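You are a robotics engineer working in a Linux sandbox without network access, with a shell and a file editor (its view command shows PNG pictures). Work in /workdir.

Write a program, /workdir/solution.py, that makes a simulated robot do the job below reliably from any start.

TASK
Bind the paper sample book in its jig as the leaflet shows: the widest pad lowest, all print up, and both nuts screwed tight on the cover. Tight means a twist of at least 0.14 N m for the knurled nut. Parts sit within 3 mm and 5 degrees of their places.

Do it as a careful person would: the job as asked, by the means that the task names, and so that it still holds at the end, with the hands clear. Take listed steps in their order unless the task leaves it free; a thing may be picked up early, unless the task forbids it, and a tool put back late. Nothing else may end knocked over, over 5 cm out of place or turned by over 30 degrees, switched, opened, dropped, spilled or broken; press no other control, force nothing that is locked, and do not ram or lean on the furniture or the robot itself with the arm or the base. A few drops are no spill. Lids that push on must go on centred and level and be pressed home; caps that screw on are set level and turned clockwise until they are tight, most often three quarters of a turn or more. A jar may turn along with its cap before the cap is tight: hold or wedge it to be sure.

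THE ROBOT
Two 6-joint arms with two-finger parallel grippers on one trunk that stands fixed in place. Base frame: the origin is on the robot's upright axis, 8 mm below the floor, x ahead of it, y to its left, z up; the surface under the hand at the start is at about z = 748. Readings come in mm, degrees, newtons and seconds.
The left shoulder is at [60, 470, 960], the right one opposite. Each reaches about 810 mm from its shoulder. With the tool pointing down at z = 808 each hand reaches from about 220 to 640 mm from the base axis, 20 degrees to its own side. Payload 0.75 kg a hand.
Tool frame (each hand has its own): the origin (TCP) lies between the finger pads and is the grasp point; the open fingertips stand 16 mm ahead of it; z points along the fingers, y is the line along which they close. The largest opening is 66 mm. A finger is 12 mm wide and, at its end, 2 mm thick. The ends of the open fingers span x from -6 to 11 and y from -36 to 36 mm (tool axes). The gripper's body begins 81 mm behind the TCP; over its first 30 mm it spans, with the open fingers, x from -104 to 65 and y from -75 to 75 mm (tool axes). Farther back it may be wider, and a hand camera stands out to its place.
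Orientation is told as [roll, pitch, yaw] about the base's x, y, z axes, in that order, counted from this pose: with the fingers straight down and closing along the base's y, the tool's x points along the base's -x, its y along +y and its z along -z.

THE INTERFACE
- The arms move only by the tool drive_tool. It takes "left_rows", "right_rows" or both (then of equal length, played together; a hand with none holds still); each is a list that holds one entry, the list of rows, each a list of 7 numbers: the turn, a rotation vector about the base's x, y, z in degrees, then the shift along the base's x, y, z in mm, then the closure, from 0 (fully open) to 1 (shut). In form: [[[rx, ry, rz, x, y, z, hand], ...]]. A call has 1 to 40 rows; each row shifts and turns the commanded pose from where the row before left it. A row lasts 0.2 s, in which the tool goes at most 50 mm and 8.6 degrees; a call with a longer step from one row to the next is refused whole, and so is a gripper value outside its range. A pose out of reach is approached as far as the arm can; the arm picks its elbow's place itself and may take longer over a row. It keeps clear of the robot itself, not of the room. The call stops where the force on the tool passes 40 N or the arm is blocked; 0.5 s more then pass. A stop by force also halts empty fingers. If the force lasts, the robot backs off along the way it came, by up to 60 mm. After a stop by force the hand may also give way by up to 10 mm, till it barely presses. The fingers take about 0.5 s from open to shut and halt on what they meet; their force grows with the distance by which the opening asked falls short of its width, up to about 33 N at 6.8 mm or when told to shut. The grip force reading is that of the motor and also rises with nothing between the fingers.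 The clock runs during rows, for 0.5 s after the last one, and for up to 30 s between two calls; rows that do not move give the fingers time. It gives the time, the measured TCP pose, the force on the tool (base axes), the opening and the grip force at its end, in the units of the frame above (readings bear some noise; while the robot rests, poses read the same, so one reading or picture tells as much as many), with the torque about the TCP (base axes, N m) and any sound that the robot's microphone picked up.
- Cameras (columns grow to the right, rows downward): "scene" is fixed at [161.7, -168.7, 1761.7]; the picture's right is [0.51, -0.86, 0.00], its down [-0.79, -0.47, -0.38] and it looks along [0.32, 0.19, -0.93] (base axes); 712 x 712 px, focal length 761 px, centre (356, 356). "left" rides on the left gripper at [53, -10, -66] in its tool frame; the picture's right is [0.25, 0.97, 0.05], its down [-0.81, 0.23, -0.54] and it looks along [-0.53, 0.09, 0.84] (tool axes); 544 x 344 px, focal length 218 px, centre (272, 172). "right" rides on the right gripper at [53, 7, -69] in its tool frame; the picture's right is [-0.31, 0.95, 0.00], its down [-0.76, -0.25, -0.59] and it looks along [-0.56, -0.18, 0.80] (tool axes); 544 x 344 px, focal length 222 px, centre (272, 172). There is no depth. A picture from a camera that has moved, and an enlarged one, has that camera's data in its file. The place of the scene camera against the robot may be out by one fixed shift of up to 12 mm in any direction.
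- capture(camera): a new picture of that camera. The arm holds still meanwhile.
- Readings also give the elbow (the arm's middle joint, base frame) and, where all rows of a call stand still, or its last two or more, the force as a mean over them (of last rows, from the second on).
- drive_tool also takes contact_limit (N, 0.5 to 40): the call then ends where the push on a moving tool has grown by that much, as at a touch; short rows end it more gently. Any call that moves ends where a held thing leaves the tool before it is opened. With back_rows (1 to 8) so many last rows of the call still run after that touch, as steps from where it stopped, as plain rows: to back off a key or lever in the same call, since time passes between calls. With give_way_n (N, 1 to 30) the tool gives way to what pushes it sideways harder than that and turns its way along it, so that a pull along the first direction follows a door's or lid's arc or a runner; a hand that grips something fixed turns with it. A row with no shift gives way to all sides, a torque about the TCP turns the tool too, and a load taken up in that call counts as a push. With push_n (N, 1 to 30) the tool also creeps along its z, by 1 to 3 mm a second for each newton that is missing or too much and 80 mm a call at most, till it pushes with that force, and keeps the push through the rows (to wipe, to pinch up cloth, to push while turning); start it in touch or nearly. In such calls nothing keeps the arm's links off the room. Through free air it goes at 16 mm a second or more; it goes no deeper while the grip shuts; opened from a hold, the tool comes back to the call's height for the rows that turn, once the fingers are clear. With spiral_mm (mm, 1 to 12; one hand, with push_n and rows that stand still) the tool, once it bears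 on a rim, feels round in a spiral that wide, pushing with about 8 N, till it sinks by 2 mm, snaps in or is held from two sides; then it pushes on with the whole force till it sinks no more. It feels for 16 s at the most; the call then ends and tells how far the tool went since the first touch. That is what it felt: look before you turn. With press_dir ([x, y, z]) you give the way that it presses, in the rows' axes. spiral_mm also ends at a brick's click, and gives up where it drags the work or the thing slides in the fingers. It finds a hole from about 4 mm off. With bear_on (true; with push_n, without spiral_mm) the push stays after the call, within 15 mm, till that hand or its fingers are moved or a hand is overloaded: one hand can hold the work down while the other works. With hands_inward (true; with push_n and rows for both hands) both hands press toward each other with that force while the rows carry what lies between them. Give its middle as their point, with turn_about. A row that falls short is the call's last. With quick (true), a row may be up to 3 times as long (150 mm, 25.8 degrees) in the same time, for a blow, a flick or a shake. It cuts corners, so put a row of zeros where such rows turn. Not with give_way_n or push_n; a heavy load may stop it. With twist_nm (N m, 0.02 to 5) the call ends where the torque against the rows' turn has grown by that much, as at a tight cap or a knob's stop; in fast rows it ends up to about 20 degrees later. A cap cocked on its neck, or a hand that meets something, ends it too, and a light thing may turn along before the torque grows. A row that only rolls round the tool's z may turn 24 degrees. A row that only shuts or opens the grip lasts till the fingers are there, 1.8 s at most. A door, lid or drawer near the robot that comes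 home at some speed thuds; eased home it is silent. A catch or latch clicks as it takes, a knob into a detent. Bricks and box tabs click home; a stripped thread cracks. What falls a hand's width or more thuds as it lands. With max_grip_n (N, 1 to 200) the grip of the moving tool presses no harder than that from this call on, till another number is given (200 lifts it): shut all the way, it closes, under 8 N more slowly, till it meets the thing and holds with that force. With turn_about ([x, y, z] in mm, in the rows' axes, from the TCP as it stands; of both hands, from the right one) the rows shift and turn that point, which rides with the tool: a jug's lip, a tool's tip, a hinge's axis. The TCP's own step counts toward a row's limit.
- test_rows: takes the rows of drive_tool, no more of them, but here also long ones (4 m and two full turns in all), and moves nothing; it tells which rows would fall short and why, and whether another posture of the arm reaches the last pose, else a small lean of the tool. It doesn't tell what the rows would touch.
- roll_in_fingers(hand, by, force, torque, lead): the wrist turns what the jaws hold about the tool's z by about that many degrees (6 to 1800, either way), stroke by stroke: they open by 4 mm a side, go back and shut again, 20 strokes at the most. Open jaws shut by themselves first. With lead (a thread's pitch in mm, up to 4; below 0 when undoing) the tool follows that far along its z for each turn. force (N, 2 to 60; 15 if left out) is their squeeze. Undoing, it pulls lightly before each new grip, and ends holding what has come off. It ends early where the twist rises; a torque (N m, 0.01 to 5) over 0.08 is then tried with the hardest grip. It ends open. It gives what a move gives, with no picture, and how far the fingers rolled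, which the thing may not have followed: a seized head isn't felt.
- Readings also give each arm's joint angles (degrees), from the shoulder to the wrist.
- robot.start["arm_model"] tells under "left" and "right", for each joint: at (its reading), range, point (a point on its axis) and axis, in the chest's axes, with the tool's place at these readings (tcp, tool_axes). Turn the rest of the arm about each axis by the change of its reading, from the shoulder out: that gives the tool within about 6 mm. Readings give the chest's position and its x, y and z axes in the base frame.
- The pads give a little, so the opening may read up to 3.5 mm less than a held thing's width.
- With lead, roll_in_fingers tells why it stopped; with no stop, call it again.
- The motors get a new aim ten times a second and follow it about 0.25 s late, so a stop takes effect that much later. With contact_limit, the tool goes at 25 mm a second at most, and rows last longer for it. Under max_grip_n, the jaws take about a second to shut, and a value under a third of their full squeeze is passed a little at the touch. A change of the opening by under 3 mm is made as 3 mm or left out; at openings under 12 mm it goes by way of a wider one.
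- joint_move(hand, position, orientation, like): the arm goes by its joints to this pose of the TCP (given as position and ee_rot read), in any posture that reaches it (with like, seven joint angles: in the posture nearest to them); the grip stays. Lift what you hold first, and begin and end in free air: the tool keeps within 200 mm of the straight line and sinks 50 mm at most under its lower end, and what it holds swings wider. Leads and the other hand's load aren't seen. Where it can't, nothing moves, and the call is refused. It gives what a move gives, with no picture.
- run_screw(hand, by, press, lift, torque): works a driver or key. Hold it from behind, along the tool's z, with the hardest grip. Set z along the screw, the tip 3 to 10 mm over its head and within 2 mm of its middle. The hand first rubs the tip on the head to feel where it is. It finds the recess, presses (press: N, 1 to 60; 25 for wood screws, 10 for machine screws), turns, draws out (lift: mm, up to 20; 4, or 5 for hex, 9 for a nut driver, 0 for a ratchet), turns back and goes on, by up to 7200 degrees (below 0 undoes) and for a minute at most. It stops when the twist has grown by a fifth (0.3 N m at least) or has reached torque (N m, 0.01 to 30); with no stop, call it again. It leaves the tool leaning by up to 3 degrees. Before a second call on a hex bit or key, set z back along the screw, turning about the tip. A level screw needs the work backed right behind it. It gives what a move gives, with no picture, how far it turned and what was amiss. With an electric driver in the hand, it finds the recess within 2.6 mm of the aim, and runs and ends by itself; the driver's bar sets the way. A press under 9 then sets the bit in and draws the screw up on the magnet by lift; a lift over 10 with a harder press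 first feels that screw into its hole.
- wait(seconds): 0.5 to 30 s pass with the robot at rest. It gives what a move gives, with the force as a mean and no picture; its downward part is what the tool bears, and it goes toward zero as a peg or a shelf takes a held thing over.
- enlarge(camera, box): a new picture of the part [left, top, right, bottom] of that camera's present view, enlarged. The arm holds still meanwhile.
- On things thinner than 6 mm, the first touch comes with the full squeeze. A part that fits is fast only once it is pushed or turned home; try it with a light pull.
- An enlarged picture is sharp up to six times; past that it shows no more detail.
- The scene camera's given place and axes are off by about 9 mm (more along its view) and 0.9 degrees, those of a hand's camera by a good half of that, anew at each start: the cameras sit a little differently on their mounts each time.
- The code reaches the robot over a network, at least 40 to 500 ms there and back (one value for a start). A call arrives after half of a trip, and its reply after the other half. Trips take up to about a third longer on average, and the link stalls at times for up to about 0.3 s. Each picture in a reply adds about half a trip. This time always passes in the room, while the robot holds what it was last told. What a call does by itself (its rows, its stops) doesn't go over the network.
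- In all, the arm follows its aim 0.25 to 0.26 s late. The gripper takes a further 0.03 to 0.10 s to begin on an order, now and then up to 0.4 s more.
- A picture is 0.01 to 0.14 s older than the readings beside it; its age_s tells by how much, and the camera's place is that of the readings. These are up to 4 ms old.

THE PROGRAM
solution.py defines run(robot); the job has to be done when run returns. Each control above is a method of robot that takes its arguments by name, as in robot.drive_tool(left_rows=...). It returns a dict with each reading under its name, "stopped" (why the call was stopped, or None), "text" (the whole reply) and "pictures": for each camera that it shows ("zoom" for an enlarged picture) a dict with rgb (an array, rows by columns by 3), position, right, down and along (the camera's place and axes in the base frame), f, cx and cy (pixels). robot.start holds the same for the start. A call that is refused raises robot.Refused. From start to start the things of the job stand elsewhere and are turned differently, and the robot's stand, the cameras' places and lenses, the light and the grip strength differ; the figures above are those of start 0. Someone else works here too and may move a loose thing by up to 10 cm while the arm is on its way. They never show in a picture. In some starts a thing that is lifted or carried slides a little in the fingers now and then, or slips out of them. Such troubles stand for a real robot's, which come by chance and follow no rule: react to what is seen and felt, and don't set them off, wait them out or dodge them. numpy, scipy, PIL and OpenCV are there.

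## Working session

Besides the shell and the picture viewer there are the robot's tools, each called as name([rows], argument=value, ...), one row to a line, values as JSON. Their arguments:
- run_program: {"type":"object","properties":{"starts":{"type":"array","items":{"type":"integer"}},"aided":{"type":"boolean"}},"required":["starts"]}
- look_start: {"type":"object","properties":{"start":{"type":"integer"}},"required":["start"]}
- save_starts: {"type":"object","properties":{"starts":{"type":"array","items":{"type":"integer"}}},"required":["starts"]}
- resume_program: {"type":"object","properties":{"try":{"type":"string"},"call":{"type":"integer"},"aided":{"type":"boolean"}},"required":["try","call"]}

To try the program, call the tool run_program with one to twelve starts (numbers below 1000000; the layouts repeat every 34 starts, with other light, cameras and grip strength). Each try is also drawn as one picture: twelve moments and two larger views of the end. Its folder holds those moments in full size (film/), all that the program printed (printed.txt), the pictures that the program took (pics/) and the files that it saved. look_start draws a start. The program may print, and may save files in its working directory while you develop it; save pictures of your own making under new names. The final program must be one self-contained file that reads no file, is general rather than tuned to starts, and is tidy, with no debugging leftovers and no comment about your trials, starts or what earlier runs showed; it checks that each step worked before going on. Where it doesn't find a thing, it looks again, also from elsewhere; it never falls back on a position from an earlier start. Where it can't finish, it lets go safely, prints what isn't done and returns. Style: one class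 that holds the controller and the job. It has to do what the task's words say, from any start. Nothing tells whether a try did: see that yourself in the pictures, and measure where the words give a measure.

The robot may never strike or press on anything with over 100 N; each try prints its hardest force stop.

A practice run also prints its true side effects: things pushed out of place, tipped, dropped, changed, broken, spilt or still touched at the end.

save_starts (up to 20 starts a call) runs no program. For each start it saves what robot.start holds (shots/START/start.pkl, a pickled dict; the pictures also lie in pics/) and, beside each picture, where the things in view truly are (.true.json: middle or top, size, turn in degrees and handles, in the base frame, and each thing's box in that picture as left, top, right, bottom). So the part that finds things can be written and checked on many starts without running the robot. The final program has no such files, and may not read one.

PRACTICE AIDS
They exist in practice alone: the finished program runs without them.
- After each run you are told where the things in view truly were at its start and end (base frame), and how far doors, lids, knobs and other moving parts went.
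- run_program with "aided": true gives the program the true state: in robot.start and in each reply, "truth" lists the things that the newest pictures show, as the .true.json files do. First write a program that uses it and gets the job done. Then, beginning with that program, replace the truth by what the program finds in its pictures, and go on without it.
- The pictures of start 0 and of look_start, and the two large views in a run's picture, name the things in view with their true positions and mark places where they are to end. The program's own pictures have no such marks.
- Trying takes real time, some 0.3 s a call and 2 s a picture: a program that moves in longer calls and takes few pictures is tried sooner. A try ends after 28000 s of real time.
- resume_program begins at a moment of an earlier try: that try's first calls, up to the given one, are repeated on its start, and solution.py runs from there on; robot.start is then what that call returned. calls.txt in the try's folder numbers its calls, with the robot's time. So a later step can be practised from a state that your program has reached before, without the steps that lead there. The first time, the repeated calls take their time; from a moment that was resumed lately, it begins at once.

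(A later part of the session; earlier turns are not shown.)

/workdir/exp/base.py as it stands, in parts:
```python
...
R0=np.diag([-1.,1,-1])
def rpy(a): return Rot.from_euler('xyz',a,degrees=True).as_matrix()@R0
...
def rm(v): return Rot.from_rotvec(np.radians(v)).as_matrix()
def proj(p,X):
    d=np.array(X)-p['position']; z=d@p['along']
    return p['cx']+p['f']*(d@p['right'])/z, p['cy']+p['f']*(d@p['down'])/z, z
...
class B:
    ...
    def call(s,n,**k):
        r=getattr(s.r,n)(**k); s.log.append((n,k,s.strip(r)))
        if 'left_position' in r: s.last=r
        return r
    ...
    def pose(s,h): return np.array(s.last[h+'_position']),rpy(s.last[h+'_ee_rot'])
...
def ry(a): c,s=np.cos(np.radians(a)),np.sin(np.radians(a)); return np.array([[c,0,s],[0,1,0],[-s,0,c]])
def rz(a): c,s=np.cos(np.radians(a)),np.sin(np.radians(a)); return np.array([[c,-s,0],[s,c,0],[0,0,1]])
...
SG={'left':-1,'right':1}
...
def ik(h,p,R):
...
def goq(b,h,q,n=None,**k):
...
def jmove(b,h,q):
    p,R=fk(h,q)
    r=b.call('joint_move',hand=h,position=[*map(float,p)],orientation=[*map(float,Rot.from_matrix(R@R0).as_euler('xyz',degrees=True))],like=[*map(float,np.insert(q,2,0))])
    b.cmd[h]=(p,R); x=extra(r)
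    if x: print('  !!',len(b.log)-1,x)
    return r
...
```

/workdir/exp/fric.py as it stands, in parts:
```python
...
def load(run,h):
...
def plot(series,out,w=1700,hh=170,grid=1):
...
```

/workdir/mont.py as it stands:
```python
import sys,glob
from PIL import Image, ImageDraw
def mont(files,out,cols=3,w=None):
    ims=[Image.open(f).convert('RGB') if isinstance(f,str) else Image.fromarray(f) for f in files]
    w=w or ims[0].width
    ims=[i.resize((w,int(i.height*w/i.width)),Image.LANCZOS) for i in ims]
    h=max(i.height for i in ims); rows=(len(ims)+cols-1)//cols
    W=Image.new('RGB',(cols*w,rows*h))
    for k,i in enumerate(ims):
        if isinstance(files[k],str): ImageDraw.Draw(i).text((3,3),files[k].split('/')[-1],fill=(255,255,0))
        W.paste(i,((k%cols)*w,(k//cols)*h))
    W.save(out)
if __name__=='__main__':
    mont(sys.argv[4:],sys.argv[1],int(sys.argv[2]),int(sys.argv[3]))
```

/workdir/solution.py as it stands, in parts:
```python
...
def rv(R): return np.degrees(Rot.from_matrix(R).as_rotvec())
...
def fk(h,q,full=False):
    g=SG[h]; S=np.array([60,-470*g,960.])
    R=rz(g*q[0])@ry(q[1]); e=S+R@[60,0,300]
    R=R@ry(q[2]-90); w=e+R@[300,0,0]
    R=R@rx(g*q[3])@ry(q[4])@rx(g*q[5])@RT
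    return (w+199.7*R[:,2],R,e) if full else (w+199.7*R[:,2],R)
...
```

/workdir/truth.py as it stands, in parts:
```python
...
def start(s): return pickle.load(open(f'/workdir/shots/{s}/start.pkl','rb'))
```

run_program(starts=[26])

```text
start 26: the program ran to its end; ended at 285 s after 317 calls; force stops 0; side effects: none; picture: runs/009_start26/film.png
truly, at the start (base frame, mm): sample pad middle [419.0, -314.0, 747.0], turned 82.0 degrees; sample pad middle [330.0, 32.0, 736.0], turned -68.0 degrees; sample pad middle [586.0, 304.0, 745.0], turned 150.0 degrees; sample pad middle [298.0, -196.0, 747.0], turned -59.0 degrees; front cover middle [381.0, 275.0, 736.0], turned 156.0 degrees; knurled nut middle [537.0, -61.0, 738.0], turned -77.0 degrees; knurled nut middle [679.0, -261.0, 738.0], turned 134.0 degrees; paper rest middle [366.0, -255.0, 737.0], turned -89.0 degrees; back board middle [451.0, -10.0, 765.0], turned -92.0 degrees; paper rest middle [422.0, 281.0, 737.0], turned -97.0 degrees; leaflet middle [698.0, -2.0, 864.0], turned -87.0 degrees; dinosaur skull middle [400.0, -554.0, 760.0], turned -125.0 degrees
truly, at the end (base frame, mm): sample pad middle [419.0, -314.0, 747.0], turned 82.0 degrees; sample pad middle [330.0, 32.0, 736.0], turned -68.0 degrees; sample pad middle [586.0, 304.0, 745.0], turned 150.0 degrees; sample pad middle [298.0, -196.0, 747.0], turned -59.0 degrees; front cover middle [381.0, 275.0, 736.0], turned 156.0 degrees; knurled nut middle [679.0, -261.0, 738.0], turned 134.0 degrees; back board middle [451.0, -10.0, 765.0], turned -92.0 degrees; paper rest middle [366.0, -255.0, 737.0], turned -89.0 degrees; leaflet middle [698.0, -2.0, 864.0], turned -87.0 degrees; rocket fin middle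 [330.0, 642.0, 760.0], turned -102.0 degrees; paper rest middle [422.0, 281.0, 737.0], turned -97.0 degrees; rocket fin middle [279.0, 652.0, 760.0], turned -102.0 degrees; rocket fin middle [381.0, 631.0, 760.0], turned -102.0 degrees; rocket fin middle [431.0, 620.0, 760.0], turned -102.0 degrees; fin holder middle [355.0, 636.0, 737.0], turned -102.0 degrees
2  right p [415.6 -78.8 869.2] p-cmd [-3.07 -5.67 -7.41] rot-cmd [-1.21  0.74  0.53] F [-5.6, -5.3, 1.0] q [42.9, 35.3, 0.0, 75.8, 14.6, 62.3, 99.5] 66.0
3  right p [416.1 -78.  869. ] p-cmd [-2.57 -4.87 -7.61] rot-cmd [-1.08  0.7   0.41] F [-6.2, -5.3, 0.1] q [42.9, 35.4, 0.0, 75.7, 14.7, 62.2, 99.6] 66.0
4  right p [416.1 -78.  869. ] p-cmd [-2.57 -4.87 -7.61] rot-cmd [-1.08  0.7   0.41] F [-6.0, -6.3, 1.3] q [42.9, 35.4, 0.0, 75.7, 14.7, 62.2, 99.6] 66.0
5  right p [416.1 -78.  869. ] p-cmd [-2.57 -4.87 -7.61] rot-cmd [-1.08  0.7   0.41] F [-5.2, -5.6, 0.8] q [42.9, 35.4, 0.0, 75.7, 14.7, 62.2, 99.6] 66.0
```

```bash
cd /workdir; python3 exp/fric.py $(ls -d runs/* | tail -1)
```

```text
(no output)
```

View /workdir/pics/a.png

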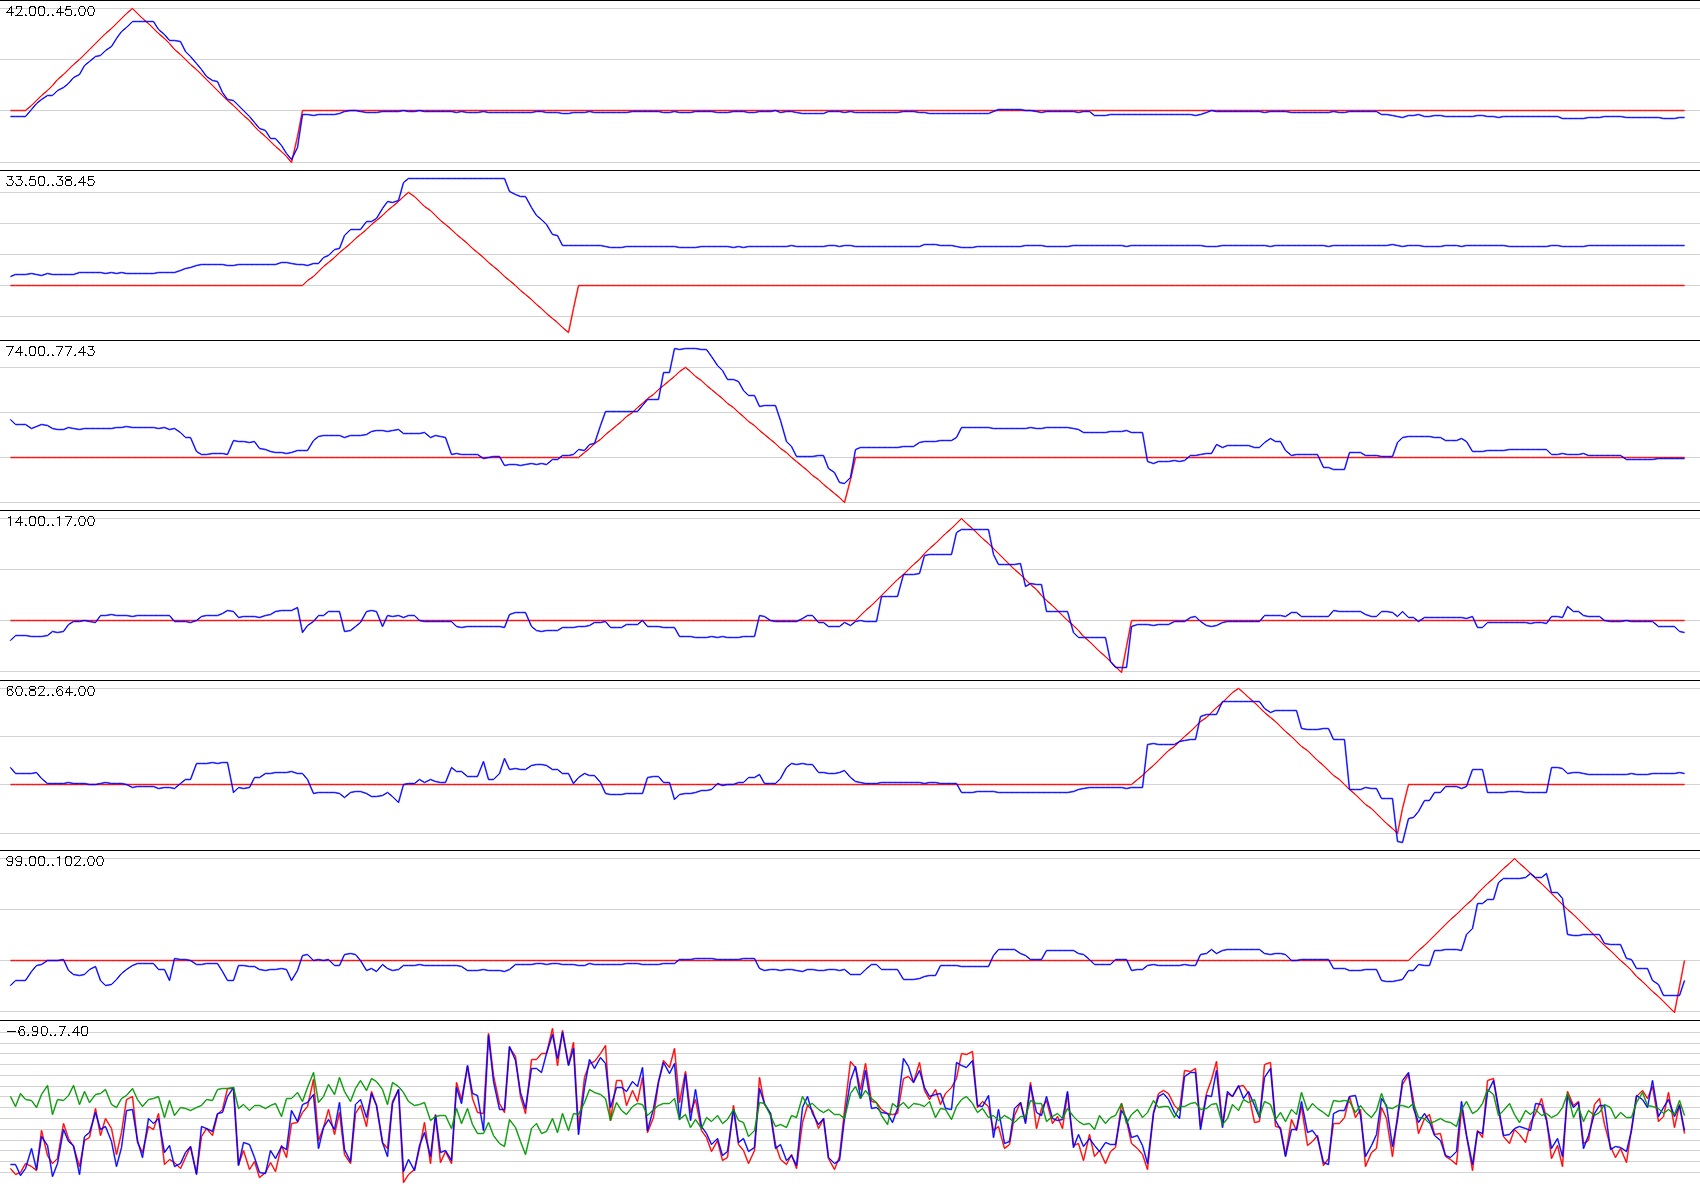

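```bash
cd /workdir; ls -l --time-style=full-iso runs/*/solution.py runs/*/printed.txt exp | cut -c25-; cat > /tmp/a.py <<'E'
import sys; sys.path.insert(0,'/workdir/exp')
from fric import *
D=load('runs/009_start26','right')
E=D[:,7:13]-D[:,1:7]
e=D[:,23:26]-D[:,20:23]
u=np.array([np.cos(np.radians(43)),np.sin(np.radians(43)),0]); t=np.array([-u[1],u[0],0])
W=np.array([rv(fk('right',d[7:13])[1]@fk('right',d[1:7])[1].T) for d in D])
plot([(e@u,),(e@t,),(e[:,2],),(W@u,),(W@t,),(W[:,2],)],'/workdir/pics/a.png')
S=slice(165,None)
print(np.corrcoef(np.c_[E[S],D[S,13:16]@u].T))
for i in range(262,300): print(E[i],(D[i,13:16]@u).round(1),D[i,15])
E
python3 /tmp/a.py
```

```text
 5335 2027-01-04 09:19:33.636194473 +0000 runs/003_start7/printed.txt
 1187 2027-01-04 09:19:31.312819994 +0000 runs/003_start7/solution.py
 1938 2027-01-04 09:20:05.252195807 +0000 runs/004_start7/printed.txt
 1268 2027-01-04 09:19:56.404478991 +0000 runs/004_start7/solution.py
 7462 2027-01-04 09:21:47.168200105 +0000 runs/005_start7/printed.txt
 3034 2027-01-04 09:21:10.763839417 +0000 runs/005_start7/solution.py
 1632 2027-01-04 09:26:48.076212797 +0000 runs/007_start26/printed.txt
 5624 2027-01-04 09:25:34.009374064 +0000 runs/007_start26/solution.py
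  613 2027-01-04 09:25:46.936210218 +0000 runs/007_start3/printed.txt
 5624 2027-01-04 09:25:34.019204841 +0000 runs/007_start3/solution.py
  668 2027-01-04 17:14:17.251018670 +0000 runs/008_start26/printed.txt
 5624 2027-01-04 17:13:08.699872388 +0000 runs/008_start26/solution.py
  616 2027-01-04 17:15:49.549399758 +0000 runs/009_start26/printed.txt
 5078 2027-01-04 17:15:44.827020529 +0000 runs/009_start26/solution.py



 4736 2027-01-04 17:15:33.377399075 +0000 base.py
 1491 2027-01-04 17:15:33.389399076 +0000 fric.py
[[ 1.   -0.07  0.39 -0.04 -0.03  0.3   0.13]
 [-0.07  1.   -0.43  0.25  0.45  0.05 -0.28]
 [ 0.39 -0.43  1.   -0.09 -0.7   0.02  0.07]
 [-0.04  0.25 -0.09  1.    0.18 -0.12 -0.18]
 [-0.03  0.45 -0.7   0.18  1.    0.06 -0.31]
 [ 0.3   0.05  0.02 -0.12  0.06  1.    0.03]
 [ 0.13 -0.28  0.07 -0.18 -0.31  0.03  1.  ]]
[-0.13  1.26  0.44  0.18 -0.68 -0.37] 3.3 0.2
[-0.09  1.27  0.45  0.07 -0.69 -0.19] 4.5 0.0
[-0.09  1.27  0.47  0.07 -0.68 -0.29] 0.4 0.4
[-0.08  1.28  0.46 -0.01 -0.56 -0.27] -2.7 -0.9
[-0.11  1.25  0.45  0.05 -0.33 -0.39] -1.1 -1.0
[-0.11  1.25  0.45  0.05 -0.33 -0.49] -1.3 -1.5
[-0.1   1.26  0.45  0.05 -0.16 -0.29] -3.6 -1.3
[-0.1   1.26  0.45  0.05 -0.16 -0.39] -3.8 -1.0
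[-0.11  1.27  0.37  0.06 -0.04 -0.49] -6.3 -1.3
[-0.11  1.27  0.37  0.06 -0.04 -0.59] -6.6 -1.4
[-0.11  1.27  0.37  0.06 -0.04 -0.69] -6.7 -1.7
[-0.11  1.25  0.41  0.06 -0.07 -0.79] 0.3 -0.2
[-0.11  1.27  0.36  0.05 -0.04 -0.6 ] -3.7 0.6
[-0.11  1.28  0.13  0.09  0.31 -0.58] -7.9 -0.5
[-0.09  1.28  0.12 -0.12  0.32 -0.18] -3.0 -0.3
[-0.09  1.28  0.12 -0.12  0.32 -0.28] -3.7 0.4
[-0.12  1.27  0.15 -0.04 -0.15 -0.31] 2.8 1.7
[-0.12  1.28  0.14 -0.04 -0.16 -0.41] 3.7 1.2
[-0.12  1.28  0.14 -0.03 -0.16 -0.18] -0.2 -0.7
[-0.12  1.28  0.14 -0.04 -0.16 -0.21] -3.7 -0.3
[-0.11  1.26  0.16 -0.04 -0.14 -0.31] -4.1 0.4
[-0.11  1.26  0.16 -0.04 -0.14 -0.41] -2.8 -0.6
[-0.11  1.26  0.16 -0.04 -0.14 -0.31] -3.0 -1.4
[-0.12  1.26  0.16 -0.03 -0.15 -0.18] -3.6 -0.3
[-0.11  1.26  0.16 -0.05 -0.15 -0.01] -2.5 -0.6
[-0.12  1.26  0.16 -0.03 -0.15  0.02] -0.1 -0.2
[-0.12  1.26  0.16 -0.03 -0.15  0.12] 0.9 -0.7
[-0.11  1.26  0.16 -0.05 -0.15  0.29] -1.5 -0.5
[-0.11  1.27  0.07  0.07  0.36  0.02] -6.0 -0.9
[-0.11  1.27  0.07  0.07  0.36  0.12] -4.5 -0.6
[-0.15  1.26  0.07  0.07  0.34  0.11] -7.1 0.0
[-0.16  1.26  0.06  0.28  0.24 -0.48] 1.8 1.3
[-0.16  1.26  0.06  0.17  0.25 -0.4 ] 0.1 -0.9
[-0.16  1.26  0.06  0.17  0.25 -0.3 ] 0.8 0.0
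[-0.15  1.25  0.07  0.11  0.24 -0.19] -5.0 -1.3
[-0.14  1.29  0.05  0.08  0.21 -0.08] -4.0 -0.3
[-0.14  1.29  0.05  0.08  0.21  0.02] -0.1 -0.7
[-0.14  1.29  0.05  0.08  0.21  0.12] 0.8 -0.4
```

View /workdir/pics/a.png

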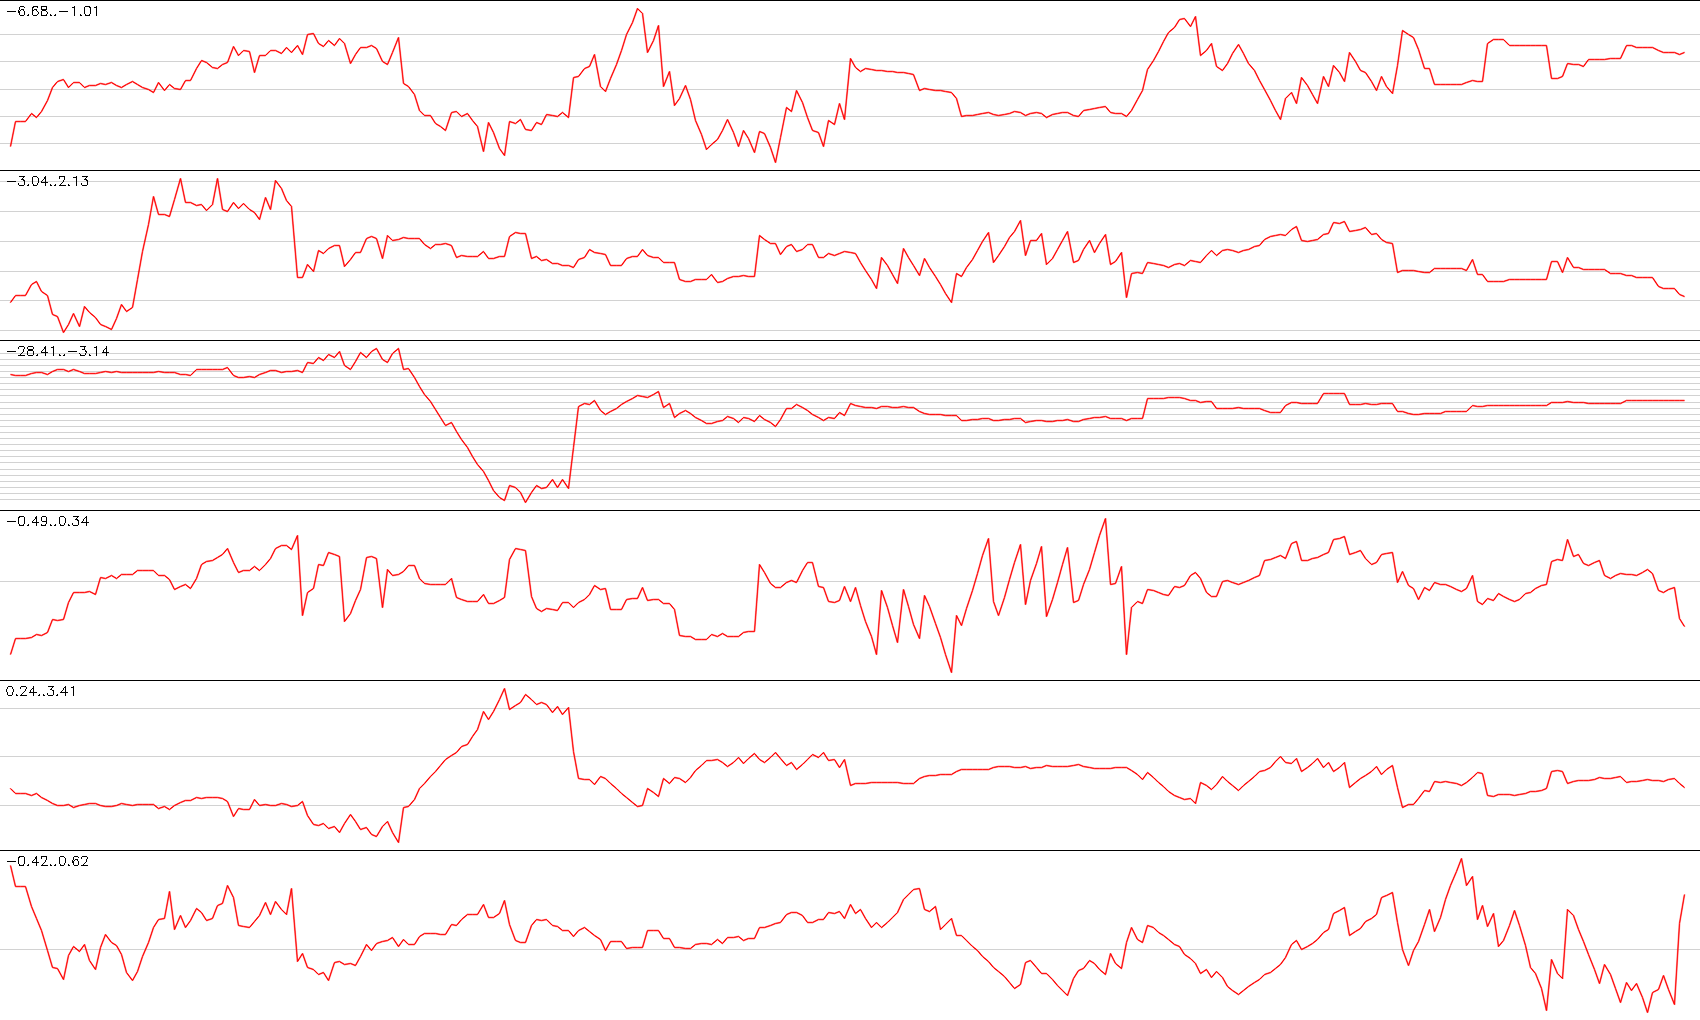

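```bash
cd /workdir; cat >> exp/base.py <<'E'
def handcam(robot,h):
    d=robot.start; R=rpy(d[h+'_ee_rot']); p=d['pictures'][h]
    return R.T@(p['position']-d[h+'_position']), R.T@np.c_[p['right'],p['down'],p['along']], p['f']
def zoom(b,h,pts,m=20):
    t,C,f=handcam(b.r,h); p,R=b.pose(h); X=(np.array(pts)-(p+R@t))@(R@C); uv=X[:,:2]/X[:,2:]*f+[272,172]
    lo=np.maximum(uv.min(0)-m,0); hi=np.minimum(uv.max(0)+m,[544,344])
    return b.call('enlarge',camera=h,box=[int(lo[0]),int(lo[1]),int(hi[0]),int(hi[1])])
PARK=np.array([-10,-25,105,0,95,0.])
E
cat exp/base.py > solution.py; cat >> solution.py <<'E'
def main(b,robot):
    T=robot.start['truth']; rng=np.random.default_rng(1)
    bb=[t for t in T if t['name']=='back board'][0]; c=np.array(bb['centre']); c[2]=bb['foot_top_z'][0]
    box=c+np.array([[x,y,0] for x in(-50,50) for y in(-105,105)])
    for h in SG: jmove(b,h,PARK)
    b.call('capture',camera='scene')
    sc=robot.start['pictures']['scene']; u,w,d=proj(sc,c); m=130*sc['f']/d
    b.call('enlarge',camera='scene',box=[int(u-m),int(w-m),int(u+m),int(w+m)])
    for h in SG:
        n=0
        while n<14:
            az=rng.uniform(-180,180); el=rng.uniform(0,40); roll=rng.uniform(-180,180)
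            v=rz(az)@ry(el)@[0,0,1]
            if v[0]>0.1: continue
            R=rz(az)@ry(el)@rz(roll)@R0@ry(42)
            cam=c+v*rng.uniform(190,330); p=cam-R@[52,0,-67]
            q=ik(h,p,R)
            if q is None or q[2]<30 or abs(q[3])>70 or not 25<q[4]<120 or abs(q[5])>170 or R[2,2]>-.55 or p[2]<c[2]+110 or (p+R@[-115,0,-120])[0]>c[0]+130 or (p-200*R[:,2])[0]>c[0]+90: continue
            n+=1; goq(b,h,q); zoom(b,h,box)
        for j in range(6):
            for sg in(1,-1):
                goq(b,h,q+np.eye(6)[j]*sg*(3 if j==1 else 2)); goq(b,h,q); zoom(b,h,box)
        goq(b,h,PARK)
E
```

```text
(no output)
```

run_program(starts=[26,30], aided=true)

```text
start 26: the program ran to its end; ended at 231 s after 140 calls; force stops 0; side effects: none; picture: runs/010_start26/film.png
truly, at the start (base frame, mm): sample pad middle [419.0, -314.0, 747.0], turned 82.0 degrees; sample pad middle [330.0, 32.0, 736.0], turned -68.0 degrees; sample pad middle [586.0, 304.0, 745.0], turned 150.0 degrees; sample pad middle [298.0, -196.0, 747.0], turned -59.0 degrees; front cover middle [381.0, 275.0, 736.0], turned 156.0 degrees; knurled nut middle [537.0, -61.0, 738.0], turned -77.0 degrees; knurled nut middle [679.0, -261.0, 738.0], turned 134.0 degrees; paper rest middle [366.0, -255.0, 737.0], turned -89.0 degrees; back board middle [451.0, -10.0, 765.0], turned -92.0 degrees; paper rest middle [422.0, 281.0, 737.0], turned -97.0 degrees; leaflet middle [698.0, -2.0, 864.0], turned -87.0 degrees; dinosaur skull middle [400.0, -554.0, 760.0], turned -125.0 degrees
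truly, at the end (base frame, mm): sample pad middle [419.0, -314.0, 747.0], turned 82.0 degrees; sample pad middle [330.0, 32.0, 736.0], turned -68.0 degrees; sample pad middle [586.0, 304.0, 745.0], turned 150.0 degrees; sample pad middle [298.0, -196.0, 747.0], turned -59.0 degrees; front cover middle [381.0, 275.0, 736.0], turned 156.0 degrees; knurled nut middle [537.0, -61.0, 738.0], turned -77.0 degrees; knurled nut middle [679.0, -261.0, 738.0], turned 134.0 degrees; dinosaur skull middle [400.0, -554.0, 760.0], turned -125.0 degrees; horn piece middle [345.0, -633.0, 765.0], turned -125.0 degrees; neck frill middle [427.0, -617.0, 776.0], turned -125.0 degrees; rocket fin middle [330.0, 642.0, 760.0], turned -102.0 degrees; rocket fin middle [279.0, 652.0, 760.0], turned -102.0 degrees; rocket fin middle [381.0, 631.0, 760.0], turned -102.0 degrees; small leg frame middle [475.0, -651.0, 790.0], turned -125.0 degrees; rocket fin middle [431.0, 620.0, 760.0], turned -102.0 degrees; fin holder middle [355.0, 636.0, 737.0], turned -102.0 degrees

start 30: the program ran to its end; ended at 225 s after 139 calls; force stops 0; side effects: sb back tipped; sb back was pushed out of place; picture: runs/010_start30/film.png
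truly, at the start (base frame, mm): sample pad middle [408.0, -199.0, 757.0], turned -147.0 degrees; sample pad middle [438.0, 207.0, 754.0], turned 118.0 degrees; sample pad middle [589.0, 273.0, 747.0], turned -8.0 degrees; sample pad middle [694.0, -337.0, 745.0], turned -27.0 degrees; front cover middle [430.0, -21.0, 742.0], turned 108.0 degrees; knurled nut middle [605.0, -70.0, 746.0], turned 167.0 degrees; knurled nut middle [540.0, -182.0, 746.0], turned -30.0 degrees; paper rest middle [431.0, -272.0, 746.0], turned -105.0 degrees; back board middle [542.0, -24.0, 774.0], turned -96.0 degrees; paper rest middle [515.0, 268.0, 745.0], turned -100.0 degrees
truly, at the end (base frame, mm): sample pad middle [408.0, -199.0, 757.0], turned -147.0 degrees; sample pad middle [438.0, 207.0, 754.0], turned 118.0 degrees; sample pad middle [589.0, 273.0, 747.0], turned -8.0 degrees; sample pad middle [694.0, -337.0, 745.0], turned -27.0 degrees; front cover middle [430.0, -21.0, 742.0], turned 108.0 degrees; knurled nut middle [605.0, -70.0, 746.0], turned 167.0 degrees; knurled nut middle [540.0, -182.0, 746.0], turned -30.0 degrees; dinosaur skull middle [380.0, -587.0, 770.0], turned -99.0 degrees; neck frill middle [434.0, -635.0, 787.0], turned -99.0 degrees; small leg frame middle [495.0, -645.0, 802.0], turned -99.0 degrees; horn piece middle [363.0, -688.0, 775.0], turned -99.0 degrees; large leg frame middle [555.0, -655.0, 807.0], turned -99.0 degrees; leg holder middle [464.0, -640.0, 748.0], turned -99.0 degrees; fin holder middle [430.0, 677.0, 746.0], turned -125.0 degrees; paper rest middle [431.0, -272.0, 746.0], turned -105.0 degrees
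```

```bash
cd /workdir; P=$(ls -d runs/*start26 | tail -1)/pics; Q=$(ls -d runs/*start30 | tail -1)/pics; python3 mont.py pics/a.png 3 544 $(ls $P/*zoom*png | sed -n 2,7p) $(ls $Q/*zoom*png | sed -n 30,35p);  python3 mont.py pics/b.png 2 900 $(ls $P/*zoom*png | sed -n 1p) $(ls $Q/*zoom*png | sed -n 1p)
```

```text
(no output)
```

View /workdir/pics/a.png

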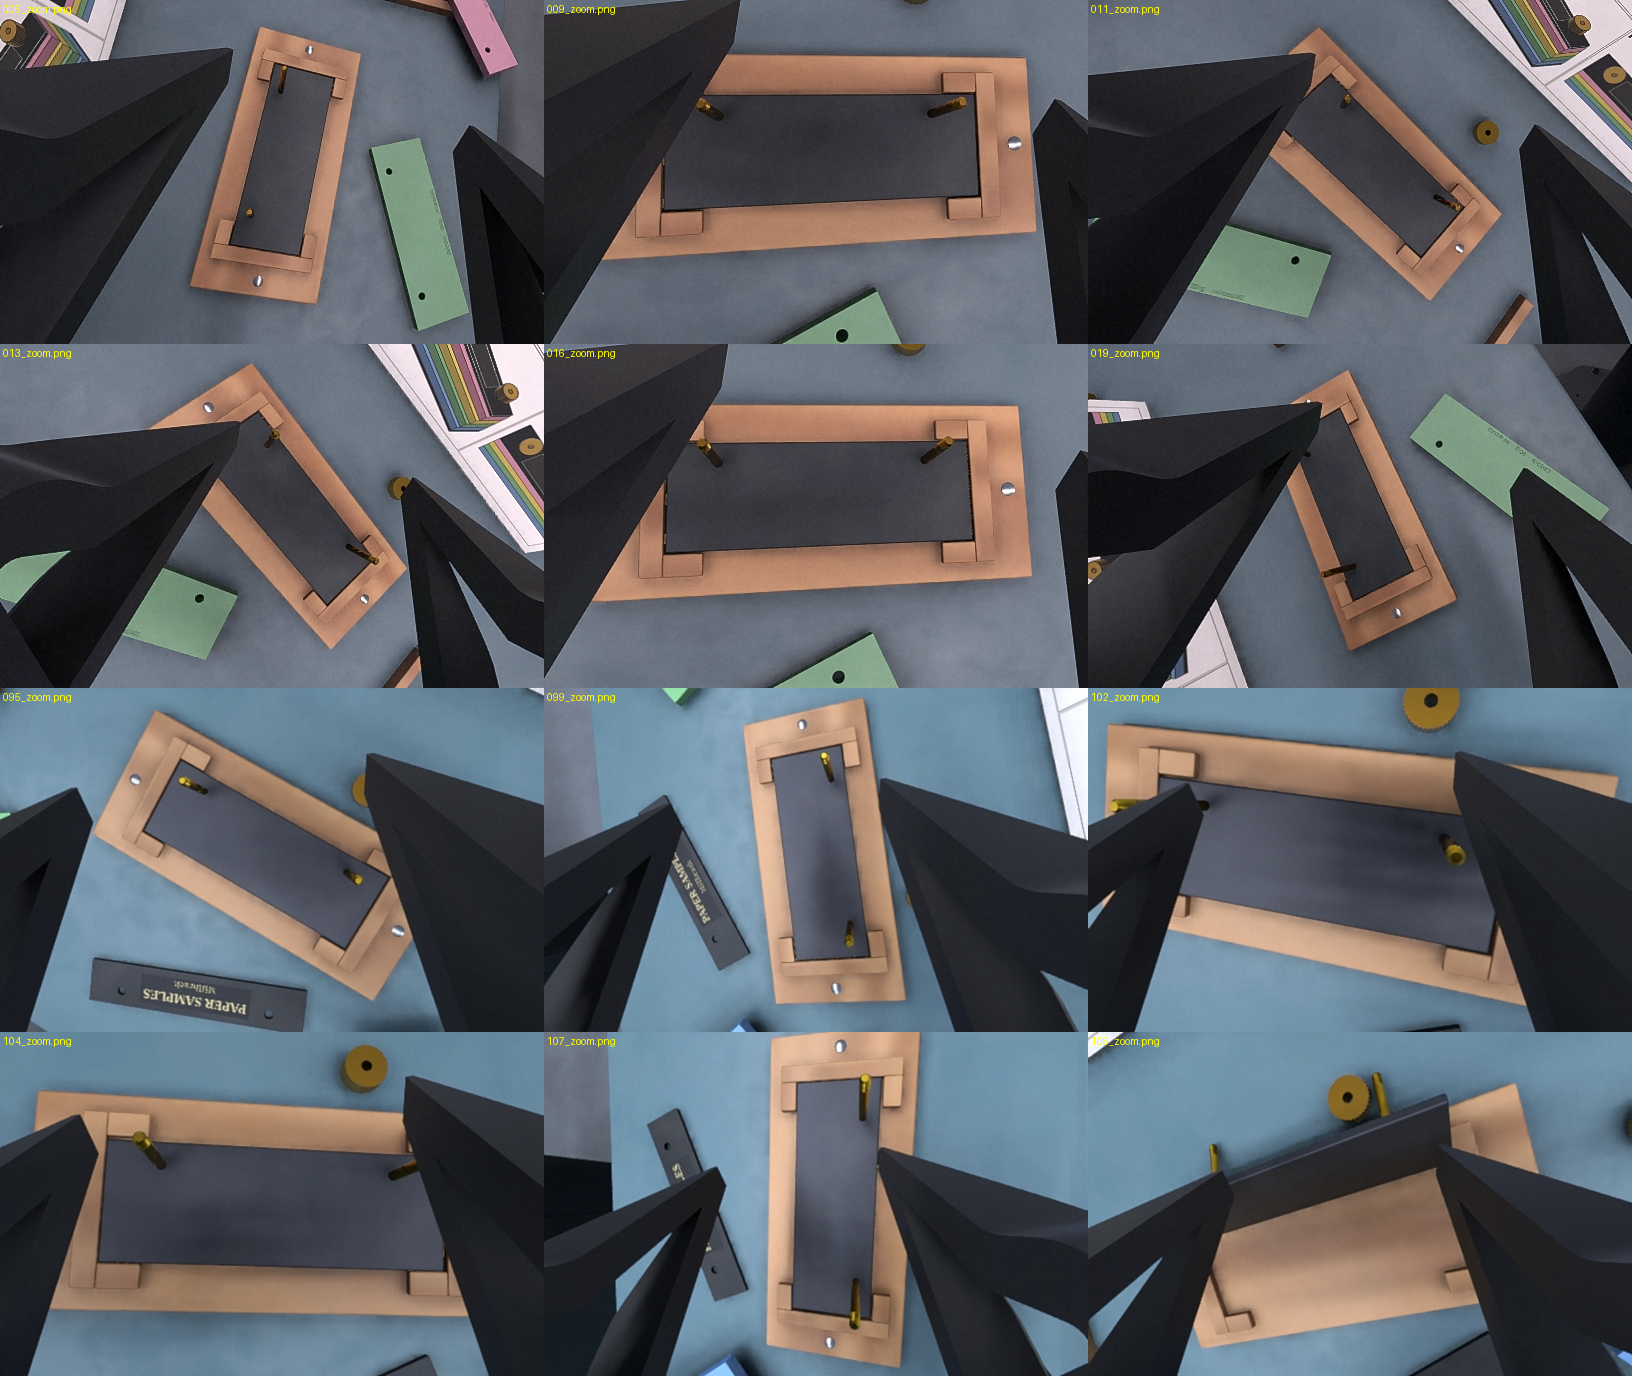

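View /workdir/pics/b.png

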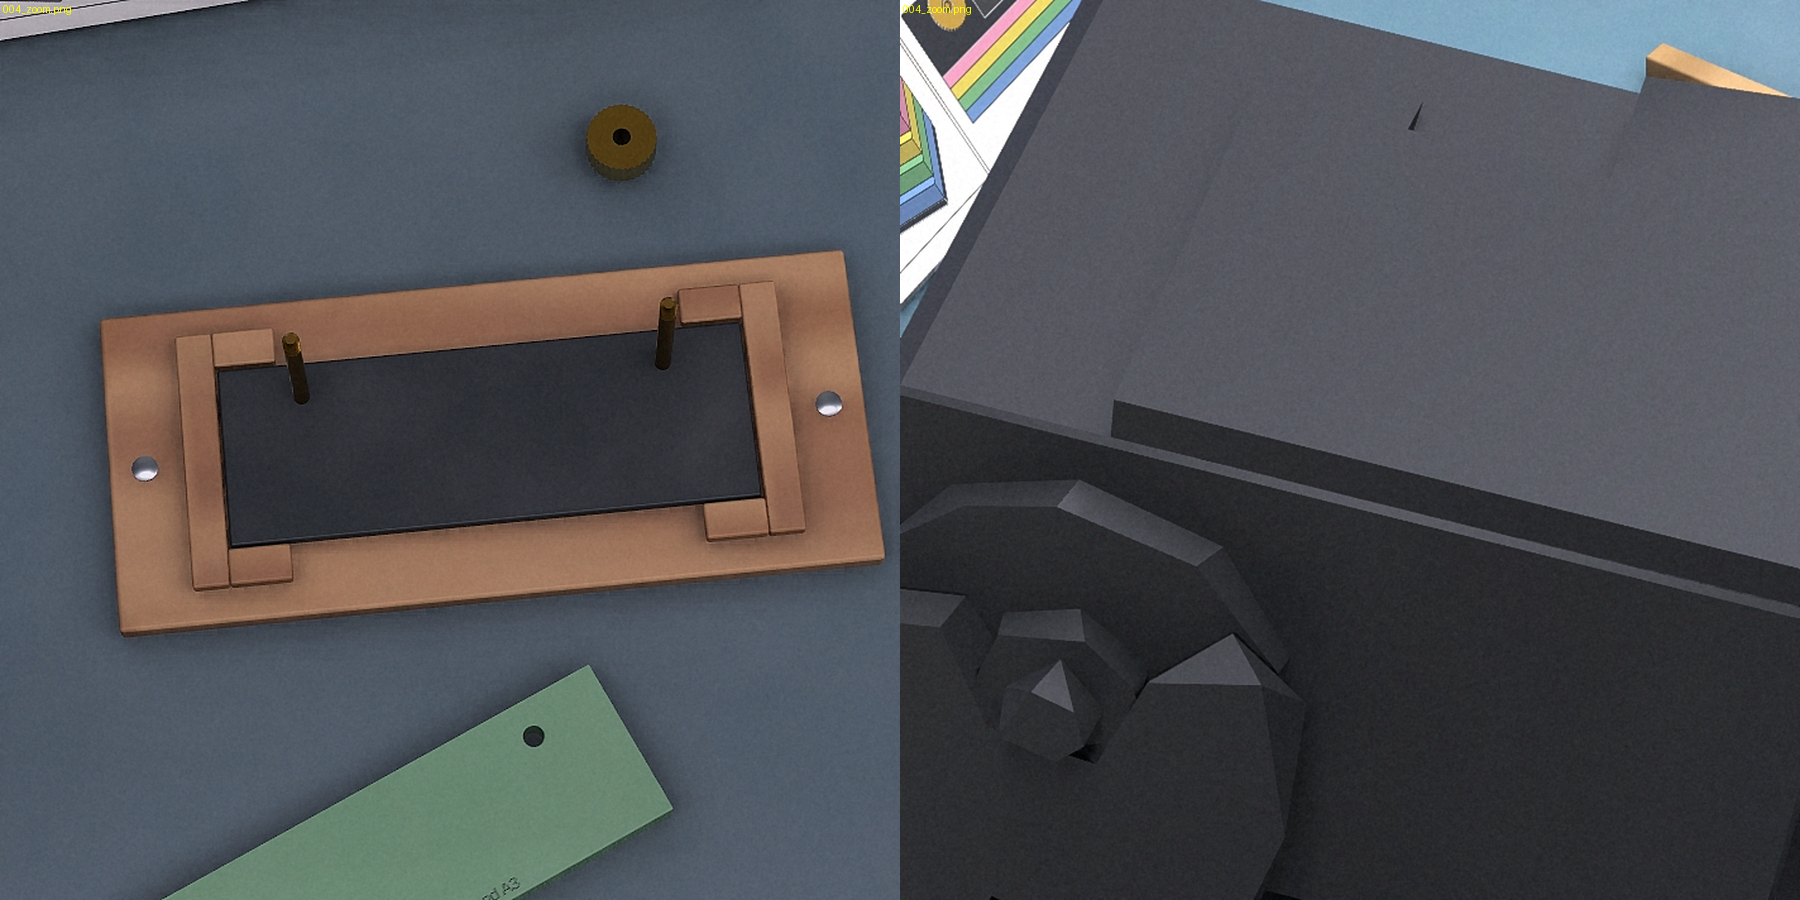

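```bash
cd /workdir; cat > exp/vis.py <<'E'
import sys; sys.path.insert(0,'/workdir/exp')
from base import *
import cv2, glob, json
from PIL import Image
def tf(R=np.eye(3),p=(0,0,0)):
    T=np.eye(4); T[:3,:3]=R; T[:3,3]=p; return T
def inv(T): return tf(T[:3,:3].T,-T[:3,:3].T@T[:3,3])
def app(T,P): return np.asarray(P)@T[:3,:3].T+T[:3,3]
def ex(x): return tf(rm(x[3:6]),x[:3])
def lg(T): return np.r_[T[:3,3],rv(T[:3,:3])]
def pix(pic,X): return X[...,:2]/X[...,2:]*pic['f']+[pic['cx']-.5,pic['cy']-.5]
def loadrun(run):
    L=pickle.load(open(run+'/log.pkl','rb'))
    files=[f for f in sorted(glob.glob(run+'/pics/*.png')) if not f.split('/')[-1].startswith('000')]
    out=[]; last=None; k=0
    for n,a,r in L:
        if 'left_position' in r: last=r
        if n in('capture','enlarge'):
            p=dict(list(r['pictures'].values())[0]); p['file']=files[k]; k+=1
            p['rgb']=np.array(Image.open(p['file']).convert('RGB')); p['cam']=a['camera']; p['read']=last
            C=Rot.from_matrix(np.c_[p['right'],p['down'],p['along']]).as_matrix(); p['T']=tf(C,p['position']); p['truth']=r.get('truth')
            out.append(p)
    return L,out
def seg(a,b,out,n):
    a,b=np.array(a,float),np.array(b,float); t=(np.arange(n)+.5)[:,None]/n
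    return np.c_[a+(b-a)*t,np.tile((b-a)/np.linalg.norm(b-a),(n,1)),np.tile(out,(n,1))]
def outline(eye,hx,hy,z0,z1,r,nx,ny,trimx=3,trimy=3):
    E=[]
    for ax,h,o,n,trim in((1,hy,hx,nx,trimx),(0,hx,hy,ny,trimy)):
        for sg in(-1,1):
            if not n: continue
            out=np.zeros(3); out[ax]=sg; t=np.zeros(3); t[1-ax]=1
            side=eye[ax]*sg>h
            c=out*(h-r)+[0,0,z0+r if side else z1-r]
            m=np.cross(t,eye-c); m/=np.linalg.norm(m); m*=np.sign(m@out)
            c=c+m*r
            E.append(seg(c-t*(o-trim),c+t*(o-trim),m,n))
    return np.vstack(E)
def post(eye,x,y,r,z0,z1,n):
    m=np.cross([0,0,1],eye-[x,y,0]); m/=np.linalg.norm(m)
    return np.vstack([seg([x,y,z0]+sg*m*r,[x,y,z1]+sg*m*r,sg*m,n) for sg in(-1,1)])
def normals(pic,T,E):
    u=pix(pic,app(T,E[:,:3])); t=pix(pic,app(T,E[:,:3]+E[:,3:6]*.1))-u; t/=np.linalg.norm(t,axis=1)[:,None]
    n=np.c_[t[:,1],-t[:,0]]; o=pix(pic,app(T,E[:,:3]+E[:,6:9]*.1))-u
    return u,n*np.sign((n*o).sum(1))[:,None],t
def search(pic,u,n,t,r,w=None):
    s=np.arange(-r-2,r+2.01,.5); im=pic['rgb'].astype(np.float32)
    prof=0
    for k in(-1,0,1):
        g=(u[:,None]+n[:,None]*s[:,None]+k*t[:,None]).astype(np.float32)
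        prof=prof+cv2.remap(im,g[...,0],g[...,1],cv2.INTER_CUBIC,borderMode=cv2.BORDER_REPLICATE)/3
    d=(prof[:,:-4]+prof[:,1:-3]-prof[:,3:-1]-prof[:,4:])/2; s=s[2:-2]
    sc=np.linalg.norm(d,axis=2) if w is None else (d*w[:,None]).sum(2)
    i=np.argmax((sc*np.exp(-.5*(s/(r*1.2))**2))[:,1:-1],1)+1; a=np.arange(len(u))
    l,c,rr=sc[a,i-1],sc[a,i],sc[a,i+1]
    off=s[i]+.5*np.clip((l-rr)/(2*np.minimum(l-2*c+rr,-1e-6)),-1,1)
    H,W=im.shape[:2]; v=u+n*off[:,None]
    ok=(c>8)&(v[:,0]>2)&(v[:,1]>2)&(v[:,0]<W-3)&(v[:,1]<H-3)
    return v,ok
def draw(pic,pts,cols,k=2):
    im=cv2.resize(pic['rgb'],None,fx=k,fy=k,interpolation=cv2.INTER_CUBIC)
    for P,c in zip(pts,cols):
        for p in P:
            if np.all(np.abs(p)<5000): cv2.circle(im,(int(((p[0]+.5)*k-.5)*16),int(((p[1]+.5)*k-.5)*16)),20,c,-1,cv2.LINE_AA,4)
    return im
E
cat > exp/geo.py <<'E'
from vis import *
from scipy.optimize import least_squares
sys.path.insert(0,'/workdir'); from mont import mont
G=np.array([114.7,48.7,55,16,2.3,28,0,0,0,8.])
def model(eye,G,lvl):
    A=outline(eye,G[0],G[1],-G[9],0,1.0,40,18); W=[np.tile([.8,0,-.6],(len(A),1))]; E=[A]
    Tb=tf(rz(G[8]),[G[6],G[7],0])
    B=outline(eye,80,G[5],0,3.5,.7,24,0,trimx=22); W+=[np.tile([-.8,-.5,-.3],(len(B),1))]; B[:,:3]=app(Tb,B[:,:3]); E+=[B]
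    if lvl:
        for sg in(-1,1):
            C=post(eye,sg*G[2],G[3],G[4],8,46,10); C[:,:3]=app(Tb,C[:,:3]); E+=[C]; W+=[np.tile([0.3,0.2,-1.2],(len(C),1))]
    return np.vstack(E),np.vstack(W)
def fit(pic,T,rs,G):
    for r in rs:
        E,W=model(inv(T)[:3,3],G,r<4); u,n,t=normals(pic,T,E); v,ok=search(pic,u,n,t,r,W)
        f=lambda x:((pix(pic,app(T@ex(x),E[ok,:3]))-v[ok])*n[ok]).sum(1)
        s=least_squares(f,np.zeros(6),loss='cauchy',f_scale=max(.3,r/10)); T=T@ex(s.x)
    return T,(v,n,ok),s.fun
if __name__=='__main__':
    run=sys.argv[1]; L,P=loadrun(run); bb=[t for t in L[0][2]['truth'] if t['name']=='back board'][0]; s=bb['size'][0]/160
    J=tf(rz(bb['yaw']),[*bb['centre'][:2],bb['foot_top_z'][0]]); ims=[]; good=[]
    for p in P:
        if p['cam']=='scene': continue
        T=inv(p['T'])@J; T[:3,3]/=s
        im=p['rgb'].astype(np.float32); wood=((im[...,0]-im[...,2])/(im[...,0]+im[...,2]+20)>.15).astype(np.float32)
        m=np.zeros_like(wood)
        for hx,hy,val in((114,48,1),(80,28,0)): cv2.fillPoly(m,[pix(p,app(T,[[-hx,-hy,0],[hx,-hy,0],[hx,hy,0],[-hx,hy,0]])).astype(np.int32)],val)
        c=cv2.matchTemplate(np.pad(wood,90),m,cv2.TM_CCORR); d=np.array(cv2.minMaxLoc(c)[3])-90
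        T=tf(rm(np.degrees([-d[1]/p['f'],d[0]/p['f'],0])))@T
        T,obs,res=fit(p,T,(20,14,10,6,4,3,3),G); p['J']=T; p['obs']=obs
        inl=(np.abs(res)<.7).sum()
        if inl>85: good.append(p)
        else: print('bad',p['file'],inl)
    G1=G.copy()
    for it in range(3):
        def f(x):
            g=G1.copy(); g[1:]+=x[:9]; out=[x[:9]*.01]
            for k,p in enumerate(good):
                T=p['J']@ex(x[9+6*k:15+6*k]); E,_=model(inv(p['J'])[:3,3],g,1); v,n,ok=p['obs']
                out.append((((pix(p,app(T,E[:,:3]))-v)*n).sum(1))[ok])
            return np.concatenate(out)
        S=np.zeros((9+sum(p['obs'][2].sum() for p in good),9+6*len(good))); S[:,:9]=1; o=9
        for k,p in enumerate(good): m=p['obs'][2].sum(); S[o:o+m,9+6*k:15+6*k]=1; o+=m
        r=least_squares(f,np.zeros(S.shape[1]),jac_sparsity=S,loss='cauchy',f_scale=.3,max_nfev=30,x_scale='jac'); G1[1:]+=r.x[:9]
        for k,p in enumerate(good): p['J'],p['obs'],_=fit(p,p['J']@ex(r.x[9+6*k:15+6*k]),(2,),G1)
        print(G1,np.median(np.abs(r.fun)))
    for p in good[1:30:8]:
        E,_=model(inv(p['J'])[:3,3],G1,1); v,n,ok=p['obs']; ims.append(draw(p,[pix(p,app(p['J'],E[:,:3])),v[ok]],[(255,0,0),(0,255,0)]))
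    mont(ims,'/workdir/pics/a.png',2,900)
    pickle.dump((J,s,[{k:v for k,v in p.items() if k!='rgb'} for p in good]),open(run+'/fits.pkl','wb'))
E
cd exp; python3 geo.py ../runs/010_start30 2>&1 | tail -5;  python3 geo.py ../runs/010_start26
```

```text
bad ../runs/010_start30/pics/158_zoom.png 76
bad ../runs/010_start30/pics/161_zoom.png 76
[114.7   48.83  55.01  16.43   2.26  27.88   0.16  -0.06  -0.02   7.53] 0.14677902459884162
[114.7   48.96  55.03  16.67   2.24  27.88   0.31  -0.09  -0.01   6.96] 0.14537167121956077
[114.7   49.11  54.97  16.85   2.24  27.88   0.55  -0.15   0.     6.04] 0.13554374428972582
bad ../runs/010_start26/pics/091_zoom.png 81
[114.7   48.9   55.51  16.42   2.2   27.49   0.29  -0.04  -0.01   6.42] 0.11791448011592655
[114.7   49.01  55.36  16.57   2.19  27.55   0.23   0.03  -0.01   5.11] 0.09797332009433155
[114.7   49.14  55.16  16.65   2.18  27.63   0.14   0.06  -0.01   3.76] 0.09128071972924992
```

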